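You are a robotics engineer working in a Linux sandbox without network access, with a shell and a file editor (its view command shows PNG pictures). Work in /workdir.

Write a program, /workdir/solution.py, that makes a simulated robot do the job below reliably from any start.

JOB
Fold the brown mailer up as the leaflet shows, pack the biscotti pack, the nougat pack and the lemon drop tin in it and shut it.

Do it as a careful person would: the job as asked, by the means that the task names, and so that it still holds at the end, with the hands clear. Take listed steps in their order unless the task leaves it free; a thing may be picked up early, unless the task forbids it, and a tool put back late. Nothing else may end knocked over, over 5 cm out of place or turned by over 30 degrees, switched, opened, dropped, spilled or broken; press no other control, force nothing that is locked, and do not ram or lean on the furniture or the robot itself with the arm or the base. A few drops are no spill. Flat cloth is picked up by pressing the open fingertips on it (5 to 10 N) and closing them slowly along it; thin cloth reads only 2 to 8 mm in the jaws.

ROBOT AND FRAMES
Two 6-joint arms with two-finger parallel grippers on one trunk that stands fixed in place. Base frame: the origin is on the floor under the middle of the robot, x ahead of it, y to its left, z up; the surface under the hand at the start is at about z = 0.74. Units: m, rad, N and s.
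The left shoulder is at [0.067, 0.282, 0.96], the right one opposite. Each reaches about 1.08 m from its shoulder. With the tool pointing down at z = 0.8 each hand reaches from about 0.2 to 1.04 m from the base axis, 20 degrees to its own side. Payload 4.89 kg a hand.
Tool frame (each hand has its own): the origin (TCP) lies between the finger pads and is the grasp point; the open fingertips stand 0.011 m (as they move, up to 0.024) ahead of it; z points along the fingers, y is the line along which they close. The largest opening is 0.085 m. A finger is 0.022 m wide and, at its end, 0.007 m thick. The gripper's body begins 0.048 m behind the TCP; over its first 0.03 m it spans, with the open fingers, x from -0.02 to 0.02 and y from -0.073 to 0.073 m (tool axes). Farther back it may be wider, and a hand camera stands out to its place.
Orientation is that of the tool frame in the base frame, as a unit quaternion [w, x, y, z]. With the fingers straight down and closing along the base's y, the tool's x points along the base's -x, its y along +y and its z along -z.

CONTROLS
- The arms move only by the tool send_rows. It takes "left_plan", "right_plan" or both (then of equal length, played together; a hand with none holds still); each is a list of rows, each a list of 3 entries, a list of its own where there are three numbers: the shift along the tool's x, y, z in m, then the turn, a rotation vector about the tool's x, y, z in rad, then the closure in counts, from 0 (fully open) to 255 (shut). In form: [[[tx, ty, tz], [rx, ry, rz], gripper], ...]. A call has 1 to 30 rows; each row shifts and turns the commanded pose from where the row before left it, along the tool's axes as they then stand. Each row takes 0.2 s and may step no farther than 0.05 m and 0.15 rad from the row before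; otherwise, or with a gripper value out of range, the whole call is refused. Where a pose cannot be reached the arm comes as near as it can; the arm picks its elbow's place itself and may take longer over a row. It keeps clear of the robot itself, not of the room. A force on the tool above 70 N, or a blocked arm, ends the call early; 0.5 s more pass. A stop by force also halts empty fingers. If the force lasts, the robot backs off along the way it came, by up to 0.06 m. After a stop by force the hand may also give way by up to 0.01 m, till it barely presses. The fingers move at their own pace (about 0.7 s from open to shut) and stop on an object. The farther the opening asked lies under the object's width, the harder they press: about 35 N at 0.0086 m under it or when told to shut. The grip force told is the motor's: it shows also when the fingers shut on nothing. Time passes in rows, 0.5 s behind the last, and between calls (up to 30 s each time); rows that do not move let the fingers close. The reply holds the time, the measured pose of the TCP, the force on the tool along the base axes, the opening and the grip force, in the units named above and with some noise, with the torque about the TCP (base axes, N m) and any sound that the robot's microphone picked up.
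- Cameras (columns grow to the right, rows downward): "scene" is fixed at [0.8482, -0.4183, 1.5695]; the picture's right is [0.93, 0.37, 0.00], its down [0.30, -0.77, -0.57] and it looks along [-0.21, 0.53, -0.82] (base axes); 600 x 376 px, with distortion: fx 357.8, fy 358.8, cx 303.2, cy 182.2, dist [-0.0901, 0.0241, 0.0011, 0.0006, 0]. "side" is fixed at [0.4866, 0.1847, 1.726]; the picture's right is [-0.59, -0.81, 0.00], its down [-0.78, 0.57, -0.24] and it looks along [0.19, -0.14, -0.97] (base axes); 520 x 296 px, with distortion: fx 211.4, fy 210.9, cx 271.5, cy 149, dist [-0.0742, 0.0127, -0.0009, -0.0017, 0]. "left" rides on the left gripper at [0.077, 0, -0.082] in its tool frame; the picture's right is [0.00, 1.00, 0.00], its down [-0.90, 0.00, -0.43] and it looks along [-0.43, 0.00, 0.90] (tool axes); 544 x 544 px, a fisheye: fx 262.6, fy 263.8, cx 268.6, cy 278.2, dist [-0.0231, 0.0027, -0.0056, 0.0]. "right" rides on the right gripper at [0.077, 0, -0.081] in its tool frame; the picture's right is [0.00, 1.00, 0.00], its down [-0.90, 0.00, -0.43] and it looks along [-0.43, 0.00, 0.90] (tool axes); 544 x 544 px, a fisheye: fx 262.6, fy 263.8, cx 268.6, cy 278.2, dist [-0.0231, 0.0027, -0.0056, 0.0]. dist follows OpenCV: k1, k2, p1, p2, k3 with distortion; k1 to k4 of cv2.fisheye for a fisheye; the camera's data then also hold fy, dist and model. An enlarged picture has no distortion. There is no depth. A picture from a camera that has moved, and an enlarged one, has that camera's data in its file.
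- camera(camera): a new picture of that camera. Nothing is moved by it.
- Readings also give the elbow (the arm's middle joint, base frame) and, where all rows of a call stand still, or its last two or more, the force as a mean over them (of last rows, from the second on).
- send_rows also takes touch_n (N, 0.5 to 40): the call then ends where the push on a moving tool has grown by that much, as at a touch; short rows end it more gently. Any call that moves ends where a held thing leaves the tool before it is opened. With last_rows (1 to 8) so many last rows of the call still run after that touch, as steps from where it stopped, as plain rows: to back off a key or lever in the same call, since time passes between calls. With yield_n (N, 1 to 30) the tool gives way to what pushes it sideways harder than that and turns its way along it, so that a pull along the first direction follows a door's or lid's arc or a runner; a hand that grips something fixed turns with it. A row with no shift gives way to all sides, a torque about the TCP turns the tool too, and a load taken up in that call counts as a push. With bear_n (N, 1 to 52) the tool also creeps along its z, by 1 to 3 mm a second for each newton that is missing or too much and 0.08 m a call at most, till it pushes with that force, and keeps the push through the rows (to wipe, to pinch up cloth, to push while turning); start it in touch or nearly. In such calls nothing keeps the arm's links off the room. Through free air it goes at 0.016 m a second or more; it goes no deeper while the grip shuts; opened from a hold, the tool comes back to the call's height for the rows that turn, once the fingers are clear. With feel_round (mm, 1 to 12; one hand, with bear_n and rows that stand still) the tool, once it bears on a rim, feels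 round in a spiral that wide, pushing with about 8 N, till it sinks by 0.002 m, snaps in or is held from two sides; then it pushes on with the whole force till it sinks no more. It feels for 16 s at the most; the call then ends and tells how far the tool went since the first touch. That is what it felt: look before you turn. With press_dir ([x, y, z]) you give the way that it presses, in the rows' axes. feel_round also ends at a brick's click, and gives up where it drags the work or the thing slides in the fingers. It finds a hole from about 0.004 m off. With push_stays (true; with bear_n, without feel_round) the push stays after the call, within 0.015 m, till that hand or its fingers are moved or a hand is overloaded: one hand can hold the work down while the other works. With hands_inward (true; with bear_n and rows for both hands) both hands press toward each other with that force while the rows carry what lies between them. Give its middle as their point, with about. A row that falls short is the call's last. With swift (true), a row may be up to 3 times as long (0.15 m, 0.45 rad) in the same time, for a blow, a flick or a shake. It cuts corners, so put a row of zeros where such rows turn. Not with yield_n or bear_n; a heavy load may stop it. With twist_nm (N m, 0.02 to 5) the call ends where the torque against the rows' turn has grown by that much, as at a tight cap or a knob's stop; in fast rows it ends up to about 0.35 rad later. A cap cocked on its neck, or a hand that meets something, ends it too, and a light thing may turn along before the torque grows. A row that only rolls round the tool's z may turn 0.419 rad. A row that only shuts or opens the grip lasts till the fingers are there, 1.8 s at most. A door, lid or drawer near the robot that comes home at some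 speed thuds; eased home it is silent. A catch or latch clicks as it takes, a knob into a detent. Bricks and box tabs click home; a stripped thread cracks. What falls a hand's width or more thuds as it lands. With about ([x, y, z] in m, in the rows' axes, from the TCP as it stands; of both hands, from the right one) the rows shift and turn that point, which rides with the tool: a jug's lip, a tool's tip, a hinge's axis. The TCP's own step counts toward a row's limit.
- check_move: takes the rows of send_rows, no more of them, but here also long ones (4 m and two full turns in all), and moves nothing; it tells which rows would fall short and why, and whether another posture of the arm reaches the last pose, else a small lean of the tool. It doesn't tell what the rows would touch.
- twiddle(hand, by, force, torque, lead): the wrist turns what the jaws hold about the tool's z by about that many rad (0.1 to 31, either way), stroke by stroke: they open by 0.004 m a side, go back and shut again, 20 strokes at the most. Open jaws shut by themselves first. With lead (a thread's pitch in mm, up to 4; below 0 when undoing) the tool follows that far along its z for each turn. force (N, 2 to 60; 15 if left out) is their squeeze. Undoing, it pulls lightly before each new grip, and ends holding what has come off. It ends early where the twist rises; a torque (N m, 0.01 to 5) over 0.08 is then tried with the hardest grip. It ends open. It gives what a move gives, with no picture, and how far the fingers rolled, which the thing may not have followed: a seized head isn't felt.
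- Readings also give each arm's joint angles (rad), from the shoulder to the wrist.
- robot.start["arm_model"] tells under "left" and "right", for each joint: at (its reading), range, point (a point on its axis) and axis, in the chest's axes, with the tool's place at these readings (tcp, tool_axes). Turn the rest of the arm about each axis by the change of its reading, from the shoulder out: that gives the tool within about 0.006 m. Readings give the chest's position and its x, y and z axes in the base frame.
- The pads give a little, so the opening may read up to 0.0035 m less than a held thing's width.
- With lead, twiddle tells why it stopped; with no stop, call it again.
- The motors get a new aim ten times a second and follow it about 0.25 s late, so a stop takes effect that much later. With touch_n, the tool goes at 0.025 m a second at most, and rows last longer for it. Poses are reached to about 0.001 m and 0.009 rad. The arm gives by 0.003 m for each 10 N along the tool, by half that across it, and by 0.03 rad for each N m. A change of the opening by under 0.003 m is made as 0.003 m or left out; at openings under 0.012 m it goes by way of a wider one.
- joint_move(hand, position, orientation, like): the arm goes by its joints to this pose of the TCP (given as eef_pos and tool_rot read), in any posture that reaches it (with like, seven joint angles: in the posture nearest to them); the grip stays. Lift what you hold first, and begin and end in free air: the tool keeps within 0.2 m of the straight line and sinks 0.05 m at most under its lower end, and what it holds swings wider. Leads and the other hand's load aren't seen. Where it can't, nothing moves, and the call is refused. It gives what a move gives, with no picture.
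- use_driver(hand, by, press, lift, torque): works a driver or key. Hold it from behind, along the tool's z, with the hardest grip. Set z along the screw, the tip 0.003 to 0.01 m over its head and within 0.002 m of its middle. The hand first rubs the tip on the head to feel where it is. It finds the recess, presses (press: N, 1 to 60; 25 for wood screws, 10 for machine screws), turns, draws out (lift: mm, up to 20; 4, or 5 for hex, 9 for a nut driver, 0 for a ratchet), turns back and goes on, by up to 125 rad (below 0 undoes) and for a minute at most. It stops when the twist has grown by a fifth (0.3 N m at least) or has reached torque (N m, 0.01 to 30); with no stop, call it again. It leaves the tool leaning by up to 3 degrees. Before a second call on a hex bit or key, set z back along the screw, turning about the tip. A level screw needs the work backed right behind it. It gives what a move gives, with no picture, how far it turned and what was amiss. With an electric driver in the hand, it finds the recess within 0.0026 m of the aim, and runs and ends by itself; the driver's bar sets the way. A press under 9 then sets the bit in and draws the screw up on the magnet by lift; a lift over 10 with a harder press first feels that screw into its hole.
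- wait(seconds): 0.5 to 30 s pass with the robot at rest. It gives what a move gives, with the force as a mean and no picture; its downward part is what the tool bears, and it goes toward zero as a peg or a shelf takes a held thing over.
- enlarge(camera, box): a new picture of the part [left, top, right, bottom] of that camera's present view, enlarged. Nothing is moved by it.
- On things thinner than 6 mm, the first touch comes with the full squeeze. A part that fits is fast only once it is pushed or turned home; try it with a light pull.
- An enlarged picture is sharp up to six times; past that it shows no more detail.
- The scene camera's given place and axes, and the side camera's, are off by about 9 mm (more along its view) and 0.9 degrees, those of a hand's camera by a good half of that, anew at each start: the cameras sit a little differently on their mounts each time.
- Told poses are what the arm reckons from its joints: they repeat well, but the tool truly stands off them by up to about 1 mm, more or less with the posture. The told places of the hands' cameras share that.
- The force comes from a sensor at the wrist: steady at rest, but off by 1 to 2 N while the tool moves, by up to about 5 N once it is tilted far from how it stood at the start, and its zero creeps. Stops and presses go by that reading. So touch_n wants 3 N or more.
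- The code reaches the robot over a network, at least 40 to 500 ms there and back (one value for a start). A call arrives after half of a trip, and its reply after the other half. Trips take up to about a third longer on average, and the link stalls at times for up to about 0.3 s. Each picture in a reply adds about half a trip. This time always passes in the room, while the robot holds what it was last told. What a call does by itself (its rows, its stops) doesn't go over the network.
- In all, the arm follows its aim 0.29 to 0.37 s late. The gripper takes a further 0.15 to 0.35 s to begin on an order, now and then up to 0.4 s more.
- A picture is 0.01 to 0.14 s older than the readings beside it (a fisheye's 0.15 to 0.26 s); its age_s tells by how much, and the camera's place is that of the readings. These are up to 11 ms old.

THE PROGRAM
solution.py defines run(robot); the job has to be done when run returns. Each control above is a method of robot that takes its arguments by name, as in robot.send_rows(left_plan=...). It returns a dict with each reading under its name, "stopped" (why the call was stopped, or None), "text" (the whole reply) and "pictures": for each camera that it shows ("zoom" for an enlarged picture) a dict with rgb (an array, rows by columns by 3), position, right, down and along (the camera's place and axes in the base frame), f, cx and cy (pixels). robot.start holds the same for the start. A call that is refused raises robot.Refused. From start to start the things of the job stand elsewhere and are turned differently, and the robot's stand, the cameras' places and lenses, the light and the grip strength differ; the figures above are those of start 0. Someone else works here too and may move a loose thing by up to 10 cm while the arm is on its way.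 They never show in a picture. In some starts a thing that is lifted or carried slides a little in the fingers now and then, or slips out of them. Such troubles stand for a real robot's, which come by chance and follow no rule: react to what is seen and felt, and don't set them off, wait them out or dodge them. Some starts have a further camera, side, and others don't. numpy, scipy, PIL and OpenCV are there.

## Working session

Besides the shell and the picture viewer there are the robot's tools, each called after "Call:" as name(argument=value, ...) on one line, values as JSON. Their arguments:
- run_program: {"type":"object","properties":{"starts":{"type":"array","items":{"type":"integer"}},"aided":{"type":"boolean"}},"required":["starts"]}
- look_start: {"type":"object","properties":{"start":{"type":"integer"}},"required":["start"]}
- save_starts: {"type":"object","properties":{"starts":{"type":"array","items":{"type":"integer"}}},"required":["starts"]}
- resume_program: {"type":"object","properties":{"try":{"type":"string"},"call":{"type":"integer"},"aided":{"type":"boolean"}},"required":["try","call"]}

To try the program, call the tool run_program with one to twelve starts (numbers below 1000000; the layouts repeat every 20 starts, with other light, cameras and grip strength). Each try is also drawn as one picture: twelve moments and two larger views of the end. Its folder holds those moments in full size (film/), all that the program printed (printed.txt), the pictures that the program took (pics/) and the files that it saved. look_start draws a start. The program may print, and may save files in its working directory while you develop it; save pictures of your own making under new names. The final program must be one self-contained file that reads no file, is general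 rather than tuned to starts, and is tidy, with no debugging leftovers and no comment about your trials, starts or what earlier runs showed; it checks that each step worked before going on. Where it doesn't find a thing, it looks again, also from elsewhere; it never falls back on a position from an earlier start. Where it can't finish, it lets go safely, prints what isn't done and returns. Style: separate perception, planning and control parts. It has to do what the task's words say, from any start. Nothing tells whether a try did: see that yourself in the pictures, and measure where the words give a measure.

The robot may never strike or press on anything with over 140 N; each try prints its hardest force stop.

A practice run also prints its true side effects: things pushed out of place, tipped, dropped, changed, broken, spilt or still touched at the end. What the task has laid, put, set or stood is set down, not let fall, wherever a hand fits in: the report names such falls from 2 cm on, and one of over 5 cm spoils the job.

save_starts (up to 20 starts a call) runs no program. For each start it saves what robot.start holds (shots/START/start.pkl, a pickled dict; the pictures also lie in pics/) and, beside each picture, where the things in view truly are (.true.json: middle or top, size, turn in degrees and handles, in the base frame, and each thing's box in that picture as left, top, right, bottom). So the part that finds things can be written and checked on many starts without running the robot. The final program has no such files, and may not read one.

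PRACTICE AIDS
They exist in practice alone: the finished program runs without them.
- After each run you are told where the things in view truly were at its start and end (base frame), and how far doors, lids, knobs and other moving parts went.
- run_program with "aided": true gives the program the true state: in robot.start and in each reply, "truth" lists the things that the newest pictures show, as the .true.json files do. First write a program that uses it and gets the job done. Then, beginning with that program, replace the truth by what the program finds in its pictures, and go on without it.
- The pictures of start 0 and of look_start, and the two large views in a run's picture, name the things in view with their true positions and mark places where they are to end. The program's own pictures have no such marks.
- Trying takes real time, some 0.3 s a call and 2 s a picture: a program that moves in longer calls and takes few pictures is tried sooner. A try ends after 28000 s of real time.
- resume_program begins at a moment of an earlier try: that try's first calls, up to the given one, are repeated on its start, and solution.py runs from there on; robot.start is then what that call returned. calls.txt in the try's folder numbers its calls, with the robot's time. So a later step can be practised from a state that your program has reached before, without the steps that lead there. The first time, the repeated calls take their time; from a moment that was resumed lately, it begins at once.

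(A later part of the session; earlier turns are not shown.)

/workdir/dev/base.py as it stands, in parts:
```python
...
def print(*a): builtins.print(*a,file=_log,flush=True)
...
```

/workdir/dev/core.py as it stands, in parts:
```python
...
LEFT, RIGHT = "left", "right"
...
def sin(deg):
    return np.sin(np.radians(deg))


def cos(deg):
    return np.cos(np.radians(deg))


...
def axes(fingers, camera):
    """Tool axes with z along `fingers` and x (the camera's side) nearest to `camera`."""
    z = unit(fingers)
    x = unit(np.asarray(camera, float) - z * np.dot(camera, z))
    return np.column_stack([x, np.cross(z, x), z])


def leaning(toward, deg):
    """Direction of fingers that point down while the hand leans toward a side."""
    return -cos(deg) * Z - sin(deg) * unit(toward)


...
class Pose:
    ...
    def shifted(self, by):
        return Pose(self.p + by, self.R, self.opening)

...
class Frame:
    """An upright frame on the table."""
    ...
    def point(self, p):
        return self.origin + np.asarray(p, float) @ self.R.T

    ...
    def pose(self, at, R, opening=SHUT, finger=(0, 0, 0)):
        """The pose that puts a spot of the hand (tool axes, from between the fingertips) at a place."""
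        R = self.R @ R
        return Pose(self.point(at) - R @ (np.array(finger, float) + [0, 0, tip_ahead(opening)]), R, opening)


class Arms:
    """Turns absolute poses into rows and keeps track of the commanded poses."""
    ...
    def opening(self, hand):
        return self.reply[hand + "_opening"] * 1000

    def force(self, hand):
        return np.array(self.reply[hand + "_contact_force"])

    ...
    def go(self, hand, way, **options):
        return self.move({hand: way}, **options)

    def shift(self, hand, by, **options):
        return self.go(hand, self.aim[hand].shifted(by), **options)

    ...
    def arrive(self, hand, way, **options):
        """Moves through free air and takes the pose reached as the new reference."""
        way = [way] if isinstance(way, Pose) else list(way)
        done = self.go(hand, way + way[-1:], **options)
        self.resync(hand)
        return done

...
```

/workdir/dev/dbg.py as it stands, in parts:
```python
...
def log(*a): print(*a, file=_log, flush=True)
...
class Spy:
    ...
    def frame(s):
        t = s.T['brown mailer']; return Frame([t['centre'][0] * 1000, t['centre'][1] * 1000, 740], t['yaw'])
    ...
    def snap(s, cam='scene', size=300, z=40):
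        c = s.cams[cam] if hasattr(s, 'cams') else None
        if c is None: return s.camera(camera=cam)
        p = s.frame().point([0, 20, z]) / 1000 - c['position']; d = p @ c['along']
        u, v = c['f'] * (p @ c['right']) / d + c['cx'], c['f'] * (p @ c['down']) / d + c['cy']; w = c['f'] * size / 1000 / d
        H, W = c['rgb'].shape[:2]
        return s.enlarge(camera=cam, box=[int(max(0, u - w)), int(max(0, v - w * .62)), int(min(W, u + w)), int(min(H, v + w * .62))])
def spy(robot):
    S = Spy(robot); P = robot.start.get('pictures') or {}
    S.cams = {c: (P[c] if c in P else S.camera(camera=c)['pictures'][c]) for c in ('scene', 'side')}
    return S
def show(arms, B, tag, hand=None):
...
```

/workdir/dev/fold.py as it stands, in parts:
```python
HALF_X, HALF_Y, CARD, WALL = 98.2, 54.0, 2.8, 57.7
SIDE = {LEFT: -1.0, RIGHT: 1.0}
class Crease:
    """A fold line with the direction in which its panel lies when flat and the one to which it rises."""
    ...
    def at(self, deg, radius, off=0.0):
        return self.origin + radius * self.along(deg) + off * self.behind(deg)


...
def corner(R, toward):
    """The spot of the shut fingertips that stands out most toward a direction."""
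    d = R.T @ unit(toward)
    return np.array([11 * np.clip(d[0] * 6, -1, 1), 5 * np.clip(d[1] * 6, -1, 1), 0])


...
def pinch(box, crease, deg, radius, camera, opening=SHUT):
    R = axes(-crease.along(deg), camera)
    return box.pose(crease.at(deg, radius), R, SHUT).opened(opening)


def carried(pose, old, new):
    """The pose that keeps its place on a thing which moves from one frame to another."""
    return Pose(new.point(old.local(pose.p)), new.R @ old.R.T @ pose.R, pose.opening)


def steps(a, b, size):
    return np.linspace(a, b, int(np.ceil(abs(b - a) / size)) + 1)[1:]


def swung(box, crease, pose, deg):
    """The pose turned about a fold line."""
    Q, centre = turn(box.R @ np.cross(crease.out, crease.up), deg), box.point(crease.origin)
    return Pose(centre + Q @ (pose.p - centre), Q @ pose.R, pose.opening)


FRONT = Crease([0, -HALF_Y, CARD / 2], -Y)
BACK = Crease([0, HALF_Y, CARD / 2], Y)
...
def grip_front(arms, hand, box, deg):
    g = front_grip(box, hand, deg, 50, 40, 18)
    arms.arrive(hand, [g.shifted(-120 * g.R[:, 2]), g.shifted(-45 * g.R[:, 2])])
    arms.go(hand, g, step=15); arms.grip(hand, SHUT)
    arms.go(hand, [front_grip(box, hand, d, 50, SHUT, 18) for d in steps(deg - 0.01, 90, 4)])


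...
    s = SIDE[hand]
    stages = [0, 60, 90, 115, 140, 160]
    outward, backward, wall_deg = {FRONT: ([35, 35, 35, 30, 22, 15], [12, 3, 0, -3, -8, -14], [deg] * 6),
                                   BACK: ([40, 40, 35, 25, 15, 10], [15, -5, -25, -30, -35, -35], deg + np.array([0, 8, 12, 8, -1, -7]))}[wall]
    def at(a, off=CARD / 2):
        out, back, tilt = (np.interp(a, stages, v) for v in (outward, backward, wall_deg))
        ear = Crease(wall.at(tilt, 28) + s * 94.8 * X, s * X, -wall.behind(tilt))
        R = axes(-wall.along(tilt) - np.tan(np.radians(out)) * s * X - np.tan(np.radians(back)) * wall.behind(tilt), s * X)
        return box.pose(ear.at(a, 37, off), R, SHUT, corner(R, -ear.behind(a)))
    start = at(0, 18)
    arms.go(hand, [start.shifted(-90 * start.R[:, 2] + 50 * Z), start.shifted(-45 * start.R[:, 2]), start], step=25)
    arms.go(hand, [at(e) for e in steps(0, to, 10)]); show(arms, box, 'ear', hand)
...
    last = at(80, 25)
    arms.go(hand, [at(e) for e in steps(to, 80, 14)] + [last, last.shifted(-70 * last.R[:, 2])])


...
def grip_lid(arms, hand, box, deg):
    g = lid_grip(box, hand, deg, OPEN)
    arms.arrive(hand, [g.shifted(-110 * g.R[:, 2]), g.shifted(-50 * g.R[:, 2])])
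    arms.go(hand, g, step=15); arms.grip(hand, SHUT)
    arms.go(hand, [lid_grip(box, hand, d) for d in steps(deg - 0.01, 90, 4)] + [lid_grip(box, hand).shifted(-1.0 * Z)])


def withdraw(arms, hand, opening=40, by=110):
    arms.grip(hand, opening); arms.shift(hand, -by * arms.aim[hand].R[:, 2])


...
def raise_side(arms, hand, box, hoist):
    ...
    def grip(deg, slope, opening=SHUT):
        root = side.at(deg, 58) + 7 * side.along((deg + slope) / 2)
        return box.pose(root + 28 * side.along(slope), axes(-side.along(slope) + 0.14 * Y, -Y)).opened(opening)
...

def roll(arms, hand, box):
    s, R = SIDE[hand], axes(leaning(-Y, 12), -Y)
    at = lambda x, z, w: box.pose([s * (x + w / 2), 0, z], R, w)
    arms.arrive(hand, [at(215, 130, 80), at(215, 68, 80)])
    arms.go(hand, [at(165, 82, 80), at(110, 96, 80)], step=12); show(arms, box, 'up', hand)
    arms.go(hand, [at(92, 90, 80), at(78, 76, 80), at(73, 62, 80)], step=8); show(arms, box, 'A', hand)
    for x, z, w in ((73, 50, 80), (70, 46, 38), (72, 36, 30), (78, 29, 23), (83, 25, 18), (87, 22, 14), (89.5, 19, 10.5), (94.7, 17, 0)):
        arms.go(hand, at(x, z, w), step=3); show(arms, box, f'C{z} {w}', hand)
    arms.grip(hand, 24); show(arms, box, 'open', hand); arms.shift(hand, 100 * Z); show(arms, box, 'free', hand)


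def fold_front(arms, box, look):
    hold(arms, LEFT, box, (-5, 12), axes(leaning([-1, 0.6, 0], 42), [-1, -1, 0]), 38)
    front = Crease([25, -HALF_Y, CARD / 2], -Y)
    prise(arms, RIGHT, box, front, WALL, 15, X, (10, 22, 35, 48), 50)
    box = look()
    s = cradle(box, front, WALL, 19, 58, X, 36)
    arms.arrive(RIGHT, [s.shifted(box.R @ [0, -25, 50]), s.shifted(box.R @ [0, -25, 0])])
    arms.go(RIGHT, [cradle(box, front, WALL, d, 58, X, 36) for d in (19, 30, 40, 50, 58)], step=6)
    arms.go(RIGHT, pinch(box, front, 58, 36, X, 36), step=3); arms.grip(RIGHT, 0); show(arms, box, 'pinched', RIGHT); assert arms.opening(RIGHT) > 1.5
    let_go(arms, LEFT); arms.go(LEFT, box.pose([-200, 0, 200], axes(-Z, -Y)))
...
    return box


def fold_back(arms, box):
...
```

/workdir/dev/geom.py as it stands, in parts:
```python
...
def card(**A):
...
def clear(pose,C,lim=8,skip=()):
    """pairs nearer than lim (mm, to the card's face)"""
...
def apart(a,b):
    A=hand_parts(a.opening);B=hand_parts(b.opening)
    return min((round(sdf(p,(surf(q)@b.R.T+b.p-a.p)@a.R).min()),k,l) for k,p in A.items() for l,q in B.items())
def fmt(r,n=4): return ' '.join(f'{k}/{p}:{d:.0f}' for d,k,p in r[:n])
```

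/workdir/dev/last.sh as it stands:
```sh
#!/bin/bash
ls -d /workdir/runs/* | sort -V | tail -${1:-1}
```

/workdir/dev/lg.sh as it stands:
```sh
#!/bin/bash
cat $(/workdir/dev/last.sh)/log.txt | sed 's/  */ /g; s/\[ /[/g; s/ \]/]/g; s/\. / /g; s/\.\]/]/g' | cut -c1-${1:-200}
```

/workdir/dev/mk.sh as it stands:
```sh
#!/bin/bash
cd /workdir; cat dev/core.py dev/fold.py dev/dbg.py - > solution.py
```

```bash
cd /workdir
python3 - <<'E'
s=open('dev/fold.py').read()
s=s.replace("""    for a, b in ((58, 135), (135, 153), (153, 90)):
        arms.go(RIGHT, [pinch(box, front, d, 38, X) for d in steps(a, b, 7)]); show(arms, box, f'to{b}', RIGHT)
""","""    arms.go(RIGHT, [pinch(box, front, d, 38, X) for d in steps(58, 142, 7)]); arms.robot.wait(seconds=10); show(arms, box, 'over', RIGHT)
    arms.go(RIGHT, [pinch(box, front, d, 38, X) for d in steps(142, 90, 7)])
""")
s=s.replace("def push_ear(arms, hand, box, wall, deg, to=160):","def push_ear(arms, hand, box, wall, deg, to=148, again=False, wait=0):")
s=s.replace("show(arms, box, 'ear', hand)\n","""show(arms, box, 'ear', hand)
    if again: arms.go(hand, [at(e) for e in steps(to, 60, 10)] + [at(e) for e in steps(60, to, 10)])
    if wait: arms.robot.wait(seconds=wait)
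""")
open('dev/fold.py','w').write(s)
E
dev/mk.sh <<'E'
def run(robot):
    S = spy(robot); A = Arms(S); B = S.frame(); A.aim[RIGHT].opening = 0
    front = Crease([25, -HALF_Y, CARD / 2], -Y)
    g = A.aim[RIGHT]; B = Frame(S.frame().point([0, -2, 0]), S.frame().yaw)
    A.go(RIGHT, [swung(B, front, g, d - 135) for d in steps(135, 142, 7)]); S.wait(seconds=10); show(A, B, 'over', RIGHT)
    A.go(RIGHT, [swung(B, front, g, d - 135) for d in steps(142, 90, 7)])
    F = Frame([575, -60, 740], -90)
    A.go(RIGHT, carried(A.aim[RIGHT], B, F), step=10); B = F
    fold_back(A, B); B = S.frame()
    grip_front(A, LEFT, B, 86); B = S.frame(); show(A, B, 'grip', LEFT)
    push_ear(A, RIGHT, B, BACK, 66, wait=8); push_ear(A, RIGHT, B, FRONT, 90, again=True)
    grip_front(A, RIGHT, B, 90); withdraw(A, LEFT); show(A, B, 'swap', RIGHT)
    push_ear(A, LEFT, B, BACK, 62, wait=2); push_ear(A, LEFT, B, FRONT, 90, wait=4)
    grip_lid(A, LEFT, B, 62); withdraw(A, RIGHT);  show(A, B, 'lid', LEFT)
    raise_side(A, RIGHT, B, [0, 0, 46])
    roll(A, RIGHT, B)
E
```

```text
(no output)
```

Call:
resume_program(try="runs/029_start18", call=21, aided=true)

```text
start 18: the program ran to its end; ended at 230 s after 82 calls; force stops 0; side effects: treat box lid is still touched; treat box flap is still touched; picture: runs/031_start18/film.png
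truly, at the start (base frame, m): brown mailer middle [0.635, -0.072, 0.741], turned -94.0 degrees; biscotti pack middle [0.548, 0.277, 0.751], turned -170.0 degrees; brown mailer inside top [0.639, -0.072, 0.743], turned -94.0 degrees; nougat pack middle [0.763, 0.211, 0.749], turned 21.0 degrees; lemon drop tin middle [0.506, -0.341, 0.75], turned -153.0 degrees; brown mailer left inner wall middle [0.648, 0.119, 0.741], turned to 0.0 degrees (shut 90.0, open 0.0); brown mailer left wall top middle [0.646, 0.088, 0.741], turned to 0.0 degrees (shut 90.0, open 0.0); brown mailer right front ear middle [0.545, -0.185, 0.741], turned to -0.0 degrees (shut 90.0, open 0.0); brown mailer left front ear middle [0.561, 0.052, 0.741], turned to -0.0 degrees (shut 90.0, open 0.0); brown mailer left outer wall middle [0.643, 0.055, 0.741], turned to -0.0 degrees (shut 90.0, open 0.0); brown mailer right outer wall middle [0.626, -0.199, 0.741], turned to -0.0 degrees (shut 90.0, open 0.0); brown mailer right wall top middle [0.624, -0.231, 0.741], turned to 0.0 degrees (shut 90.0, open 0.0); brown mailer front wall middle [0.552, -0.066, 0.741], turned to 0.0 degrees (shut 90.0, open 0.0); brown mailer right inner wall middle [0.622, -0.263, 0.741], turned to 0.0 degrees (shut 90.0, open 0.0); brown mailer left back ear middle [0.724, 0.041, 0.741], turned to 0.0 degrees (shut 90.0, open 0.0); brown mailer right back ear middle [0.708, -0.196, 0.741], turned to 0.0 degrees (shut 90.0, open 0.0)
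truly, at the end (base frame, m): brown mailer middle [0.568, -0.06, 0.742], turned -89.0 degrees; biscotti pack middle [0.548, 0.277, 0.751], turned -170.0 degrees; brown mailer inside top [0.572, -0.06, 0.743], turned -89.0 degrees; nougat pack middle [0.763, 0.211, 0.749], turned 21.0 degrees; lemon drop tin middle [0.506, -0.341, 0.75], turned -153.0 degrees; brown mailer left lid wing middle [0.624, 0.049, 0.852], turned to 0.3 degrees (shut 90.0, open 0.0); brown mailer right lid wing middle [0.629, -0.167, 0.853], turned to 0.0 degrees (shut 90.0, open 0.0); brown mailer right inner wall middle [0.57, -0.169, 0.807], turned to 63.4 degrees (shut 90.0, open 0.0); brown mailer tuck flap middle [0.627, -0.059, 0.93], turned to 0.0 degrees (shut 90.0, open 0.0); brown mailer lid middle [0.626, -0.059, 0.852], turned to 3.9 degrees (shut 90.0, open 0.0); brown mailer right wall top middle [0.571, -0.195, 0.791], turned to 37.6 degrees (shut 90.0, open 0.0); brown mailer right front ear middle [0.535, -0.16, 0.772], turned to 80.0 degrees (shut 90.0, open 0.0); brown mailer right back ear middle [0.602, -0.157, 0.771], turned to 83.2 degrees (shut 90.0, open 0.0); brown mailer right outer wall middle [0.57, -0.177, 0.765], turned to 51.2 degrees (shut 90.0, open 0.0); brown mailer left back ear middle [0.599, 0.039, 0.771], turned to 80.3 degrees (shut 90.0, open 0.0); brown mailer back wall middle [0.624, -0.059, 0.771], turned to 85.7 degrees (shut 90.0, open 0.0)
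truly, parts that move: brown mailer left inner wall turns from 90 (shut) to 0 (open) degrees: 0 at the start, 0 to 0 on the way, -0 at the end; brown mailer left wall top turns from 90 (shut) to 0 (open) degrees: 0 at the start, 0 to 0 on the way, 0 at the end; brown mailer right front ear turns from 90 (shut) to 0 (open) degrees: -0 at the start, -9 to 148.2 on the way, 80 at the end; brown mailer left front ear turns from 90 (shut) to 0 (open) degrees: -0 at the start, -9 to 149.6 on the way, 86.2 at the end; brown mailer left outer wall turns from 90 (shut) to 0 (open) degrees: -0 at the start, -0 to 0.3 on the way, 0.1 at the end; brown mailer right outer wall turns from 90 (shut) to 0 (open) degrees: -0 at the start, -0 to 90.5 on the way, 51.2 at the end; brown mailer right wall top turns from 90 (shut) to 0 (open) degrees: 0 at the start, 0 to 69.8 on the way, 37.6 at the end; brown mailer front wall turns from 90 (shut) to 0 (open) degrees: 0 at the start, 0 to 140.7 on the way, 81.8 at the end
```

```bash
cd /workdir; dev/lg.sh
```

```text
 4 over R[24.3 -23.1 25.4] w4 F[1.5 3.3 7] LF[0.1 -0.3 -0.5] box[-1 3] 0 | f=141 LfE=-9 RfE=-9
 9 under L[-42.1 215.7 37.1] w85 F[-1.5 -1 -0.2] RF[0.5 -0.2 -0.5] box[1 16] -1 tilt20 | f=70
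 10 down L[-42.2 215.7 37.2] w85 F[-0.9 -1.1 -0.3] RF[0.1 0.3 -0.2] box[-1 0] 0 tilt3 | f=93
 15 held R[-3.8 0.6 3.9] w0 F[3.9 -4.7 28.8] LF[-0.5 -0.2 -0.1] box[0 0] -1 | b=5 f=83 lid=3
 16 up L[-62.4 12.4 150.1] w85 F[0.9 0.8 0.9] RF[2.5 -2.7 31] box[1 -0] -1 | b=86 f=83 lid=9
 19 pinch L[-52.7 54 140.8] w3 F[-0.2 2.3 -1.9] RF[2.4 -3.1 31] box[1 -0] -1 | b=90 f=83
 23 over L[-53.8 -58.7 89.5] w3 F[-1.2 -2.6 6.2] RF[-0.5 0.1 -0.4] box[1 -4] 0 | b=137 f=83 LbE=-2 lid=7
 26 free L[-104.4 103.3 187.4] w50 F[0.3 -0.4 0.1] RF[-0.4 0.4 -0.4] box[-0 -3] 1 | b=66
 30 grip L[-48.8 -54.8 37.3] w3 F[0.2 -0.8 0.3] RF[-0.5 0.1 -0.4] box[0 0] 0 | b=64 f=90
 32 ear R[74.9 43.7 33.3] w0 F[0.5 -0.6 0.1] LF[-0.7 0 0.4] box[-1 0] 0 | b=58 f=89 RbE=143
 36 ear R[74.1 -28.5 25.9] w0 F[1.1 1.8 -1.2] LF[-0.7 -1.1 0.8] box[-0 -1] 0 | b=55 f=89 RbE=83 RfE=148
 44 swap R[49.5 -54.5 37.6] w3 F[0.4 0.2 -1.1] LF[-0.1 -0.4 -0.2] box[0 0] 0 | b=56 f=90 RbE=83 RfE=78
 46 ear L[-74.9 45.5 34.6] w0 F[-0.7 -0.6 0.7] RF[0.3 0.4 -0.7] box[1 -0] 0 | b=58 f=90 LbE=145 RbE=83 RfE=78
 50 ear L[-74.7 -29 25.6] w0 F[-1 0.7 0.1] RF[0.6 0.1 -1.1] box[0 0] 0 | b=58 f=90 LbE=80 LfE=150 RbE=83 RfE=78
 58 lid L[-56.8 53.5 143.4] w3 F[0.3 0.1 2.8] RF[-0.2 0.4 -0.6] box[-0 -1] 0 | b=89 f=84 LbE=80 LfE=86 RbE=83 RfE=78
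 61 under R[185.6 -0.1 20.2] w40 F[1.4 0.5 -2] LF[-0.9 -0.9 -0.5] box[-1 4] 0 tilt23 | b=66 LbE=80 RbE=83 RfE=78 Rout=3
 62 down R[185.6 -0.1 20.2] w40 F[1.1 0.3 -1.9] LF[-0.9 -0.5 1.5] box[1 -2] 0 | b=88 LbE=80 lid=2 RbE=83 RfE=78 Rin=4 Rout=8 Rtop=4
 65 side50 R[148.9 -0.1 77.2] w3 F[0.5 -0.3 -2.7] LF[-0.5 -0.5 1] box[1 -4] 0 | b=87 LbE=80 lid=3 RbE=84 RfE=80 Rin=9 Rout=52 Rtop=8
 66 side92 R[93.8 -0.4 93] w3 F[3.5 -0.5 -3.7] LF[-3.9 -0.4 3.2] box[-1 -4] 0 | b=87 LbE=80 lid=3 RbE=90 RfE=90 Rin=2 Rout=90 Rtop=4
 69 sidefree R[166.3 -9.2 140.7] w50 F[-0.9 0.2 -1.3] LF[-0.4 -0.4 2] box[1 -4] 0 | b=86 LbE=80 lid=3 RbE=83 RfE=78 Rin=2 Rout=44
 71 up R[150.2 0 95.7] w80 F[0.2 -0.5 -1.3] LF[0.1 -0.3 2.1] box[1 -4] 0 | b=86 LbE=80 lid=3 RbE=89 RfE=89 Rin=5 Rout=89 Rtop=4
 72 A R[112.7 0.1 64.4] w82 F[-0.7 -0.3 2.9] LF[-1.1 -0.4 1.9] box[1 -4] 0 | b=86 LbE=80 lid=3 RbE=90 RfE=91 Rin=42 Rout=90 Rtop=51
 73 C50 80 R[112.4 0.3 52.7] w82 F[-1 1 3.9] LF[-0.1 -0.5 2.5] box[1 -4] 0 | b=86 f=80 lid=3 RbE=89 RfE=91 Rin=51 Rout=89 Rtop=69
 74 C46 38 R[88.8 -0 45.2] w38 F[-0.8 -0.7 1] LF[1.7 -0.1 2.2] box[1 -4] 0 | b=87 f=80 lid=3 RbE=89 RfE=88 Rin=66 Rout=86 Rtop=64
 75 C36 30 R[87.3 0.1 36.1] w30 F[-0.6 -0.8 2.1] LF[-0.1 -0.5 1.7] box[1 -4] 0 | b=87 f=80 lid=3 RbE=89 RfE=90 Rin=73 Rout=89 Rtop=70
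 76 C29 23 R[89.5 0.1 30] w21 F[0.3 -0.6 3.7] LF[-2 -0.3 1.7] box[-0 -4] 0 | b=87 f=80 lid=3 RbE=90 RfE=93 Rin=91 Rout=90 Rtop=69
 STOP 77 stopped in row 2 (right hand): the held thing left the tool; the commanded pose is now the measured one
 77 C25 18 R[92.1 -0.2 25.5] w18 F[-0.2 -0.7 0.2] LF[-0.2 -0.9 0.8] box[1 -4] 0 | b=87 f=80 lid=3 RbE=89 RfE=90 Rin=98 Rout=89 Rtop=69
 STOP 78 stopped in row 2 (right hand): the held thing left the tool; the commanded pose is now the measured one
 78 C22 14 R[94 0.5 23.6] w14 F[-0.5 -1.1 -0.6] LF[-0.8 -0.5 0.7] box[1 -4] 0 | b=87 f=81 lid=3 RbE=89 RfE=90 Rin=104 Rout=89 Rtop=69
 79 C19 10.5 R[95.1 0.5 21.8] w10 F[1.2 0.2 3.8] LF[-1 -0.7 0.7] box[-0 -4] 0 | b=87 f=81 lid=3 RbE=90 RfE=90 Rin=109 Rout=90 Rtop=69
 80 C17 0 R[95.4 0.4 21.1] w9 F[3.3 -1.8 8.4] LF[-1.7 -0.4 0.6] box[-0 -4] 0 | b=87 f=82 lid=3 RbE=90 RfE=90 Rin=111 Rout=90 Rtop=69
 81 open R[95.3 0.2 21.7] w24 F[-1.7 -0.7 0.3] LF[1.1 -0.7 0.4] box[1 -4] 0 | b=87 f=82 lid=3 RbE=89 RfE=89 Rin=102 Rout=89 Rtop=64
 82 free R[94.7 0.3 117.9] w24 F[-0.9 -1 -1.1] LF[-0 -0.7 0.5] box[1 -5] 0 | b=86 LbE=80 lid=4 RbE=83 RfE=80 Rin=63 Rout=51 Rtop=38
```

```bash
cd /workdir
python3 - <<'E'
s=open('dev/fold.py').read()
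i=s.index('def roll'); j=s.index('def fold_front'); s=s[:i]+'''def straddle(box, hand, x, z, opening, lean=45, y=-6):
    return box.pose([SIDE[hand] * (x + opening / 2), y, z], axes(leaning(-Y, lean), -Y), opening)


def presser(box, hand, z):
    return box.pose([SIDE[hand] * 92, 20, z], axes(leaning(-Y, 6), -SIDE[hand] * X))


def roll(arms, hand, box):
    at = lambda *a: straddle(box, hand, *a)
    arms.arrive(hand, [at(215, 130, 80, 15, 0), at(215, 68, 80, 15, 0)])
    arms.go(hand, [at(165, 82, 80, 25, 0), at(110, 96, 80, 35, 3)], step=12); show(arms, box, 'up', hand)
    arms.go(hand, [at(92, 95, 80, 45, 3), at(78, 82, 80, 45, 3), at(73, 68, 80, 45, 3)], step=8); show(arms, box, 'A', hand)
    for x, z, w in ((73, 55, 80), (70, 50, 38), (72, 41, 30), (78, 36, 23), (84, 34, 17), (88, 33, 13)):
        arms.go(hand, at(x, z, w, 45, 3), step=3); show(arms, box, f'C{z} {w}', hand)


'''+s[j:]
open('dev/fold.py','w').write(s)
E
cat > tmp/c.py <<'E'
exec(open('/workdir/dev/geom.py').read()); exec(open('/workdir/dev/fold.py').read())
B=Frame([0,0,0],0); C=card(f=82,b=86,lid=0,fE=90,bE=90,Rout=90,Rtop=70,Rin=108)
a=straddle(B,RIGHT,88,33,13,45,3); b=presser(B,RIGHT,61)
print(fmt(clear(a,C,15,[('tip','Rin'),('tip','Rout')]),14)); print(fmt(clear(b,C,15),6)); print(apart(a,b))
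print(fmt(clear(straddle(B,RIGHT,72,41,30,45,3),C,15,[('tip','Rin'),('tip','Rout')]),8))
E
python3 tmp/c.py
dev/mk.sh <<'E'
def run(robot):
    S = spy(robot); A = Arms(S); B = S.frame(); A.aim[LEFT].opening = 0
    roll(A, RIGHT, B)
    withdraw(A, LEFT, 60, 80); A.shift(LEFT, B.R @ [0, -70, 20]); B2 = S.frame(); show(A, B, 'let', LEFT)
    A.go(LEFT, [presser(B2, RIGHT, 170).shifted(B.R @ [-110, -10, 0]), presser(B2, RIGHT, 90).shifted(B.R @ [-30, 0, 0])], step=25)
    A.arrive(LEFT, presser(B2, RIGHT, 70)); S.snap()
    for z in (64, 62, 60, 58, 56, 54):
        A.go(LEFT, presser(B2, RIGHT, z), step=1); show(A, B, f'p{z}', LEFT); log('   w', A.opening(RIGHT))
    for w in (10, 6):
        A.grip(RIGHT, w); show(A, B, f'w{w}', LEFT)
    A.shift(LEFT, 30 * Z, step=5); show(A, B, 'off', LEFT); A.grip(RIGHT, 30); show(A, B, 'open', RIGHT); A.shift(LEFT, B.R @ [-100, 0, 80]); withdraw(A, RIGHT, 30); show(A, B, 'free', RIGHT); S.snap()
E
```

```text
fing-/Rout:1 fing-/Rtop:1 fing+/Rin:1 tip-/Rtop:1 fing+/Rtop:2 tip+/Rtop:2 inner-/Rout:3 inner-/Rtop:3 inner+/Rin:4 inner+/Rtop:4 fing-/RfE:4 tip-/RbE:5 tip-/RfE:5 fing+/RfE:5
knuck+/RW:-7 outer+/RW:-7 outer+/lid:-6 knuck+/lid:-6 tip-/Rtop:-3 tip-/Rin:-3
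(0, 'body', 'outer-')
fing-/Rtop:2 fing-/Rout:2 tip-/Rtop:2 inner-/Rout:4 inner-/Rtop:4 tip-/RbE:6 tip-/RfE:6 fing-/RfE:7
```

Call:
resume_program(try="runs/031_start18", call=90, aided=true)

```text
start 18: the program ran to its end; ended at 249 s after 31 calls; force stops 0; side effects: treat box right side is still touched; treat box right inner is still touched; treat box front is still touched; picture: runs/032_start18/film.png
truly, at the start (base frame, m): brown mailer middle [0.635, -0.072, 0.741], turned -94.0 degrees; biscotti pack middle [0.548, 0.277, 0.751], turned -170.0 degrees; brown mailer inside top [0.639, -0.072, 0.743], turned -94.0 degrees; nougat pack middle [0.763, 0.211, 0.749], turned 21.0 degrees; lemon drop tin middle [0.506, -0.341, 0.75], turned -153.0 degrees; brown mailer left inner wall middle [0.648, 0.119, 0.741], turned to 0.0 degrees (shut 90.0, open 0.0); brown mailer left wall top middle [0.646, 0.088, 0.741], turned to 0.0 degrees (shut 90.0, open 0.0); brown mailer right front ear middle [0.545, -0.185, 0.741], turned to -0.0 degrees (shut 90.0, open 0.0); brown mailer left front ear middle [0.561, 0.052, 0.741], turned to -0.0 degrees (shut 90.0, open 0.0); brown mailer left outer wall middle [0.643, 0.055, 0.741], turned to -0.0 degrees (shut 90.0, open 0.0); brown mailer right outer wall middle [0.626, -0.199, 0.741], turned to -0.0 degrees (shut 90.0, open 0.0); brown mailer right wall top middle [0.624, -0.231, 0.741], turned to 0.0 degrees (shut 90.0, open 0.0); brown mailer front wall middle [0.552, -0.066, 0.741], turned to 0.0 degrees (shut 90.0, open 0.0); brown mailer right inner wall middle [0.622, -0.263, 0.741], turned to 0.0 degrees (shut 90.0, open 0.0); brown mailer left back ear middle [0.724, 0.041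, 0.741], turned to 0.0 degrees (shut 90.0, open 0.0); brown mailer right back ear middle [0.708, -0.196, 0.741], turned to 0.0 degrees (shut 90.0, open 0.0)
truly, at the end (base frame, m): brown mailer middle [0.488, -0.079, 0.794], turned -92.0 degrees; biscotti pack middle [0.548, 0.277, 0.751], turned -170.0 degrees; brown mailer inside top [0.492, -0.079, 0.795], turned -92.0 degrees; nougat pack middle [0.763, 0.211, 0.749], turned 21.0 degrees; lemon drop tin middle [0.506, -0.341, 0.75], turned -153.0 degrees; brown mailer right front ear middle [0.458, -0.163, 0.852], turned to 89.0 degrees (shut 90.0, open 0.0); brown mailer right wall top middle [0.498, -0.163, 0.873], turned to 51.6 degrees (shut 90.0, open 0.0); brown mailer right inner wall middle [0.494, -0.148, 0.848], turned to 95.0 degrees (shut 90.0, open 0.0); brown mailer right outer wall middle [0.491, -0.171, 0.843], turned to 87.8 degrees (shut 90.0, open 0.0); brown mailer tuck flap middle [0.617, -0.05, 0.95], turned to -0.1 degrees (shut 90.0, open 0.0); brown mailer lid middle [0.585, -0.064, 0.881], turned to -0.8 degrees (shut 90.0, open 0.0); brown mailer right back ear middle [0.526, -0.169, 0.837], turned to 89.0 degrees (shut 90.0, open 0.0); brown mailer front wall middle [0.438, -0.069, 0.834], turned to 81.5 degrees (shut 90.0, open 0.0); brown mailer right lid wing middle [0.581, -0.169, 0.905], turned to 0.0 degrees (shut 90.0, open 0.0); brown mailer left lid wing middle [0.589, 0.042, 0.858], turned to 0.2 degrees (shut 90.0, open 0.0); brown mailer back wall middle [0.552, -0.079, 0.808], turned to 80.0 degrees (shut 90.0, open 0.0)
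truly, parts that move: brown mailer left inner wall turns from 90 (shut) to 0 (open) degrees: 0 at the start, 0 to 0 on the way, -0 at the end; brown mailer left wall top turns from 90 (shut) to 0 (open) degrees: 0 at the start, 0 to 0 on the way, 0 at the end; brown mailer right front ear turns from 90 (shut) to 0 (open) degrees: -0 at the start, -9 to 148.2 on the way, 89 at the end; brown mailer left front ear turns from 90 (shut) to 0 (open) degrees: -0 at the start, -9 to 149.6 on the way, 86.1 at the end; brown mailer left outer wall turns from 90 (shut) to 0 (open) degrees: -0 at the start, -0 to 0.3 on the way, 0.1 at the end; brown mailer right outer wall turns from 90 (shut) to 0 (open) degrees: -0 at the start, -0 to 90.5 on the way, 87.8 at the end; brown mailer right wall top turns from 90 (shut) to 0 (open) degrees: 0 at the start, 0 to 69.2 on the way, 51.6 at the end; brown mailer front wall turns from 90 (shut) to 0 (open) degrees: 0 at the start, 0 to 140.7 on the way, 81.5 at the end
```

```bash
cd /workdir; dev/lg.sh
```

```text
 4 up R[149.5 2.4 96] w80 F[0.2 -1.7 -0.4] LF[-1.1 -1 1.6] box[-1 -2] 0 | b=86 LbE=80 lid=4 RbE=89 RfE=89 Rin=6 Rout=88 Rtop=5
 5 A R[112.4 3 70.3] w81 F[0.9 -2.1 2.5] LF[-1.2 -1.3 1.4] box[-1 -2] 0 | f=79 LbE=80 lid=4 RbE=90 RfE=92 Rin=42 Rout=90 Rtop=50
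 6 C55 80 R[112.1 2.7 57.3] w82 F[0.1 -2.3 4] LF[-1.3 -1.1 1.3] box[-1 -2] 0 | b=86 f=80 lid=4 RbE=90 RfE=94 Rin=57 Rout=90 Rtop=69
 7 C50 38 R[87.9 2.9 50.9] w38 F[-0.7 -1.8 0] LF[-0 -0.6 1.5] box[0 0] 0 | b=87 f=80 lid=3 RbE=89 RfE=88 Rin=66 Rout=86 Rtop=64
 8 C41 30 R[85.8 2.6 42.4] w30 F[-0 -1.7 2.1] LF[0.5 -0.7 2.8] box[0 0] 0 | b=87 f=80 lid=3 RbE=89 RfE=92 Rin=73 Rout=89 Rtop=69
 9 C36 23 R[88.8 3 38.3] w21 F[0.4 -2 3.6] LF[-1.9 -0.6 1.8] box[0 0] 0 | b=87 f=80 lid=3 RbE=90 RfE=93 Rin=90 Rout=90 Rtop=68
 10 C34 17 R[91.3 2.9 36] w17 F[-0.8 -2.4 3] LF[-1.9 -0.7 1.9] box[0 0] 0 | b=87 f=80 lid=3 RbE=90 RfE=91 Rin=98 Rout=90 Rtop=68
 11 C33 13 R[93.6 2.5 34.6] w14 F[0.2 -1.1 2.5] LF[-1.1 -0.5 1] box[0 0] 0 | b=87 f=81 lid=3 RbE=89 RfE=90 Rin=105 Rout=89 Rtop=68
 14 let L[-117.6 -12.3 222.9] w60 F[0.3 -0.3 0.3] RF[0.1 -1.4 1.1] box[-0 -1] 0 | b=82 f=81 RbE=89 RfE=90 Rin=106 Rout=90 Rtop=68
 STOP 16 stopped in row 2 (right hand): the held thing left the tool; the commanded pose is now the measured one
 18 p64 L[92.1 20.4 69.6] w0 F[-1.3 2.5 9.5] RF[0.9 -4.9 -8.6] box[-0 -1] 0 | b=82 f=81 LfE=86 RbE=90 RfE=90 Rin=109 Rout=90 Rtop=67
 w 12.5
 19 p62 L[92 19.9 68.3] w0 F[-1 3.1 11.4] RF[0.7 -5.5 -10.7] box[-0 -1] 0 | b=82 f=81 LfE=86 RbE=90 RfE=90 Rin=109 Rout=90 Rtop=66
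 w 12.5
 20 p60 L[92 20.3 67.2] w0 F[-2.1 3.6 12.9] RF[1.2 -5.6 -12.2] box[-0 -1] 0 | b=82 f=81 LfE=86 RbE=90 RfE=90 Rin=109 Rout=90 Rtop=66
 w 12.5
 21 p58 L[91.7 19.9 66.2] w0 F[-1.3 3.8 14.4] RF[0.9 -5.8 -13.6] box[-0 -1] 0 | b=82 f=81 LfE=86 RbE=90 RfE=90 Rin=109 Rout=90 Rtop=66
 w 12.5
 22 p56 L[91.7 20.4 64.6] w0 F[-1.2 4 16.5] RF[0.4 -6.3 -15.5] box[-0 -1] 0 | b=82 f=81 LfE=86 RbE=90 RfE=90 Rin=109 Rout=90 Rtop=66
 w 12.5
 23 p54 L[91.9 20.5 63.6] w0 F[-2.1 3.5 18.2] RF[0.7 -6.6 -16.3] box[-0 -1] 0 | b=82 f=81 LfE=86 RbE=90 RfE=90 Rin=109 Rout=90 Rtop=66
 w 12.5
 24 w10 L[91.6 20.6 63.4] w0 F[-1.3 3.8 18.3] RF[2.2 -6.5 -10.6] box[-0 -1] 0 | b=82 f=82 LfE=86 RbE=90 RfE=90 Rin=112 Rout=90 Rtop=66
 25 w6 L[91.6 20.7 63.4] w0 F[-1.2 4.3 18.4] RF[1.7 -6.3 -10.5] box[-0 -1] 0 | b=82 f=82 LfE=86 RbE=90 RfE=90 Rin=114 Rout=90 Rtop=66
 26 off L[91.4 19.3 84.5] w0 F[-0 -0.3 -0.4] RF[0.2 -2.5 -2] box[-1 -1] 0 tilt1 | b=82 f=82 LfE=86 RbE=90 RfE=90 Rin=114 Rout=90 Rtop=66
 27 open R[93.9 0.3 31.4] w30 F[-0.3 -2.4 -0.8] LF[0.3 -0.3 -0.5] box[6 -1] 1 | b=81 f=82 LfE=86 RbE=89 RfE=89 Rin=98 Rout=88 Rtop=55
 30 free R[95.9 -78.5 108] w30 F[-0.6 -2.4 -1.9] LF[-0 -0.5 -0.4] box[18 -81] -3 tilt18 | b=80 f=82 RbE=89 RfE=89 Rin=95 Rout=88 Rtop=52
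```

```bash
cd /workdir
dev/mk.sh <<'E'
def run(robot):
    S = spy(robot); arms = A = Arms(S); box = B = S.frame(); A.aim[LEFT].opening = 0; hand = RIGHT
    at = lambda x, z, w: straddle(box, hand, x, z, w, 12, 0)
    arms.arrive(hand, [at(215, 130, 80), at(215, 68, 80)])
    arms.go(hand, [at(165, 82, 80), at(110, 96, 80)], step=12)
    arms.go(hand, [at(92, 90, 80), at(78, 76, 80), at(73, 62, 80), at(73, 50, 80)], step=8)
    for x, z, w in ((70, 46, 38), (74, 41, 28), (82, 39, 19), (88, 38, 13), (91, 38, 7)):
        arms.go(hand, at(x, z, w), step=3)
    show(A, B, 'pinch', hand); log(A.reply['right_finger_force'])
    for k in range(9):
        A.shift(hand, -4 * Z, step=1.5); show(A, B, 'wipe', hand); log('   grip', A.reply['right_finger_force'])
        if A.force(hand)[2] > 56: break
    A.grip(hand, 24); show(A, B, 'open', hand); A.shift(hand, 100 * Z); show(A, B, 'free', hand)
E
```

```text
(no output)
```

Call:
resume_program(try="runs/031_start18", call=90, aided=true)

```text
start 18: the program ran to its end; ended at 238 s after 21 calls; force stops 0; side effects: treat box lid is still touched; treat box flap is still touched; picture: runs/033_start18/film.png
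truly, at the start (base frame, m): brown mailer middle [0.635, -0.072, 0.741], turned -94.0 degrees; biscotti pack middle [0.548, 0.277, 0.751], turned -170.0 degrees; brown mailer inside top [0.639, -0.072, 0.743], turned -94.0 degrees; nougat pack middle [0.763, 0.211, 0.749], turned 21.0 degrees; lemon drop tin middle [0.506, -0.341, 0.75], turned -153.0 degrees; brown mailer left inner wall middle [0.648, 0.119, 0.741], turned to 0.0 degrees (shut 90.0, open 0.0); brown mailer left wall top middle [0.646, 0.088, 0.741], turned to 0.0 degrees (shut 90.0, open 0.0); brown mailer right front ear middle [0.545, -0.185, 0.741], turned to -0.0 degrees (shut 90.0, open 0.0); brown mailer left front ear middle [0.561, 0.052, 0.741], turned to -0.0 degrees (shut 90.0, open 0.0); brown mailer left outer wall middle [0.643, 0.055, 0.741], turned to -0.0 degrees (shut 90.0, open 0.0); brown mailer right outer wall middle [0.626, -0.199, 0.741], turned to -0.0 degrees (shut 90.0, open 0.0); brown mailer right wall top middle [0.624, -0.231, 0.741], turned to 0.0 degrees (shut 90.0, open 0.0); brown mailer front wall middle [0.552, -0.066, 0.741], turned to 0.0 degrees (shut 90.0, open 0.0); brown mailer right inner wall middle [0.622, -0.263, 0.741], turned to 0.0 degrees (shut 90.0, open 0.0); brown mailer left back ear middle [0.724, 0.041, 0.741], turned to 0.0 degrees (shut 90.0, open 0.0); brown mailer right back ear middle [0.708, -0.196, 0.741], turned to 0.0 degrees (shut 90.0, open 0.0)
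truly, at the end (base frame, m): brown mailer middle [0.568, -0.061, 0.742], turned -89.0 degrees; biscotti pack middle [0.548, 0.277, 0.751], turned -170.0 degrees; brown mailer inside top [0.572, -0.061, 0.743], turned -89.0 degrees; nougat pack middle [0.763, 0.211, 0.749], turned 21.0 degrees; lemon drop tin middle [0.506, -0.341, 0.75], turned -153.0 degrees; brown mailer left lid wing middle [0.624, 0.048, 0.852], turned to 0.2 degrees (shut 90.0, open 0.0); brown mailer right inner wall middle [0.571, -0.17, 0.807], turned to 70.1 degrees (shut 90.0, open 0.0); brown mailer right lid wing middle [0.629, -0.168, 0.853], turned to 0.0 degrees (shut 90.0, open 0.0); brown mailer tuck flap middle [0.627, -0.059, 0.93], turned to 0.0 degrees (shut 90.0, open 0.0); brown mailer right wall top middle [0.571, -0.196, 0.791], turned to 33.4 degrees (shut 90.0, open 0.0); brown mailer lid middle [0.626, -0.06, 0.852], turned to 3.5 degrees (shut 90.0, open 0.0); brown mailer right front ear middle [0.535, -0.161, 0.773], turned to 79.7 degrees (shut 90.0, open 0.0); brown mailer right back ear middle [0.603, -0.158, 0.771], turned to 83.5 degrees (shut 90.0, open 0.0); brown mailer right outer wall middle [0.571, -0.178, 0.765], turned to 51.7 degrees (shut 90.0, open 0.0); brown mailer left back ear middle [0.599, 0.038, 0.771], turned to 80.3 degrees (shut 90.0, open 0.0); brown mailer front wall middle [0.51, -0.063, 0.77], turned to 81.2 degrees (shut 90.0, open 0.0)
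truly, parts that move: brown mailer left inner wall turns from 90 (shut) to 0 (open) degrees: 0 at the start, 0 to 0 on the way, 0 at the end; brown mailer left wall top turns from 90 (shut) to 0 (open) degrees: 0 at the start, 0 to 0 on the way, 0 at the end; brown mailer right front ear turns from 90 (shut) to 0 (open) degrees: -0 at the start, -0 to 90.9 on the way, 79.7 at the end; brown mailer left front ear turns from 90 (shut) to 0 (open) degrees: -0 at the start, -0 to 86.2 on the way, 86.2 at the end; brown mailer left outer wall turns from 90 (shut) to 0 (open) degrees: -0 at the start, -0 to -0 on the way, -0 at the end; brown mailer right outer wall turns from 90 (shut) to 0 (open) degrees: -0 at the start, -0 to 90.4 on the way, 51.7 at the end; brown mailer right wall top turns from 90 (shut) to 0 (open) degrees: 0 at the start, 0 to 63.1 on the way, 33.4 at the end; brown mailer front wall turns from 90 (shut) to 0 (open) degrees: 0 at the start, 0 to 81.3 on the way, 81.2 at the end
```

```bash
cd /workdir; dev/lg.sh
```

```text
 STOP 9 stopped in row 2 (right hand): the held thing left the tool; the commanded pose is now the measured one
 10 pinch R[95 -0.3 38.2] w9 F[1.8 -0.7 -1] LF[-2 -0.2 0.8] box[0 0] 0 | b=87 f=80 lid=3 RbE=90 RfE=90 Rin=120 Rout=90 Rtop=59
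10.3
 11 wipe R[94.7 -0.1 38.1] w9 F[1.5 -2.3 8] LF[-2.3 0.2 1] box[0 0] 0 | b=87 f=80 lid=3 RbE=90 RfE=90 Rin=120 Rout=90 Rtop=59
 grip 9.3
 12 wipe R[94.9 0.4 36.9] w9 F[4.1 -2.7 13.5] LF[-2.9 0.2 0.8] box[0 0] 0 | b=87 f=80 lid=3 RbE=90 RfE=90 Rin=119 Rout=90 Rtop=60
 grip 9.7
 13 wipe R[94.6 1 33.1] w9 F[3.9 -2.3 15.1] LF[-2.8 0.2 0.8] box[-1 0] 0 | b=87 f=81 lid=3 RbE=90 RfE=90 Rin=119 Rout=90 Rtop=61
 grip 10.8
 14 wipe R[94.6 1.1 29.5] w9 F[2.3 -0.6 15.8] LF[-2.6 0.1 1.1] box[-1 0] 0 | b=87 f=81 lid=3 RbE=90 RfE=90 Rin=119 Rout=90 Rtop=61
 grip 10.5
 15 wipe R[94.4 1.2 25.9] w9 F[2.4 -0.5 15.3] LF[-2.7 0.1 0.8] box[-1 0] 0 | b=87 f=81 lid=3 RbE=90 RfE=90 Rin=118 Rout=90 Rtop=61
 grip 10.1
 16 wipe R[94.7 1.2 21] w9 F[2.3 -0.1 15.9] LF[-2.7 0.1 1.2] box[-1 0] 0 | b=87 f=81 lid=3 RbE=90 RfE=90 Rin=118 Rout=90 Rtop=61
 grip 11.0
 17 wipe R[94.3 1.1 17.7] w9 F[2.4 -0.2 15.7] LF[-2.4 0 0.9] box[-1 0] 0 | b=87 f=81 lid=3 RbE=90 RfE=90 Rin=118 Rout=90 Rtop=62
 grip 10.4
 18 wipe R[94.6 1 13.7] w9 F[2 -0.4 16.4] LF[-2.7 0.1 1.2] box[-1 0] 0 | b=87 f=81 lid=3 RbE=90 RfE=90 Rin=118 Rout=90 Rtop=62
 grip 10.7
 19 wipe R[94.6 1.1 9.7] w9 F[2.4 0.2 15.9] LF[-2.5 0 1.2] box[-1 0] 0 | b=87 f=81 lid=3 RbE=90 RfE=90 Rin=117 Rout=90 Rtop=62
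 grip 11.0
 20 open R[94.8 0.8 9.8] w24 F[-1.4 0 -0.6] LF[0.9 -0.8 0.7] box[1 -0] 0 | b=87 f=81 lid=3 RbE=90 RfE=89 Rin=112 Rout=90 Rtop=57
 21 free R[94.4 -0.8 102.5] w24 F[-0.5 -0.7 -1.5] LF[0.2 -0.7 0.4] box[1 -1] 0 | f=81 LbE=80 lid=4 RbE=84 RfE=80 Rin=70 Rout=52 Rtop=33
```

```bash
cd /workdir
cat > tmp/c.py <<'E'
exec(open('/workdir/dev/geom.py').read()); exec(open('/workdir/dev/fold.py').read())
import itertools
B=Frame([0,0,0],0); C=card(f=82,b=84,lid=0,fE=90,bE=90,Rout=90,Rtop=70,Rin=108)
C={k:v[::2] for k,v in C.items() if k in('lid','RW','tuck','b','f','Rtop','LfE','LbE')}
cand=[]
for y,lx,ly,az in itertools.product((15,28),(-30,0,20,40,55),(0,12,25),(-90,-60,-30,0,30,60,90)):
    R=axes(-Z+np.tan(np.radians(lx))*X+np.tan(np.radians(ly))*Y, -cos(az)*Y+sin(az)*X+0.01*Z)
    b=B.pose([92,y,62],R,0,corner(R,-Z)); r=clear(b,C,30,[('tip','Rtop')]); d=r[0][0] if r else 30
    if d>6: cand.append((d,(y,lx,ly,az),b,fmt(r,1)))
res=[]
for la,ya in ((45,-5),(55,-5),(55,5),(62,5)):
    a=straddle(B,RIGHT,88,34,13,la,ya); print(la,ya,fmt(clear(a,{k:C[k] for k in('f','LfE')},20),3))
    for d,p,b,t in cand:
        e=apart(a,b); res.append((min(d,e[0]),e[0],la,ya,p,t,e[1:]))
res.sort(reverse=True)
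for la in (45,55,62):
    for r in [r for r in res if r[2]==la][:6]: print(str(r).replace('np.float64',''))
E
time python3 tmp/c.py
```

```text
45 -5 inner+/f:3 inner-/f:8 outer+/f:8
55 -5 inner+/f:-6 outer+/f:-2 fing+/f:4
55 5 inner+/f:-2 outer+/f:3 inner-/f:6
62 5 inner+/f:-7 outer+/f:-5 cam/table:3
((12.8), 14, 45, -5, (28, -30, 0, 0), 'body/RW:13', ('plug', 'cam'))
((12.0), 23, 45, -5, (15, -30, 0, 30), 'outer-/RW:12', ('tip+', 'tip+'))
(12, 12, 45, -5, (15, 55, 25, -30), 'plug/lid:13', ('knuck+', 'cam'))
(12, 12, 45, -5, (15, -30, 0, 0), 'body/RW:20', ('body', 'cam'))
((11.2), 12, 45, -5, (15, 55, 25, 0), 'plug/lid:11', ('knuck+', 'cam'))
((10.1), 13, 45, -5, (28, -30, 12, 30), 'outer-/RW:10', ('outer-', 'cam'))
((22.9), 23, 55, -5, (15, -30, 12, 30), 'outer-/RW:23', ('outer-', 'cam'))
(18, 18, 55, 5, (15, -30, 12, 30), 'outer-/RW:23', ('tip+', 'tip+'))
((16.4), 18, 55, -5, (15, 20, 12, 60), 'outer-/lid:16', ('tip-', 'tip+'))
(16, 16, 55, -5, (15, -30, 12, -60), 'outer+/RW:19', ('plug', 'cam'))
(14, 14, 55, -5, (15, -30, 0, 0), 'body/RW:20', ('plug', 'cam'))
((13.4), 16, 55, -5, (28, 0, 25, 60), 'tip-/lid:13', ('body', 'outer+'))
(19, 19, 62, 5, (15, -30, 12, 30), 'outer-/RW:23', ('tip+', 'tip+'))
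(17, 17, 62, 5, (15, 40, 25, -30), 'fing+/Rtop:26', ('knuck+', 'cam'))
(17, 17, 62, 5, (15, -30, 12, -60), 'outer+/RW:19', ('tip+', 'tip-'))
((16.8), 17, 62, 5, (15, 40, 12, 60), 'outer-/lid:17', ('tip+', 'tip+'))
(16, 16, 62, 5, (28, 20, 25, 60), 'tip-/RW:19', ('plug', 'cam'))
(16, 16, 62, 5, (15, 20, 25, -30), 'fing-/Rtop:25', ('plug', 'body'))
real	0m12.171s
user	0m12.197s
sys	0m0.064s
```

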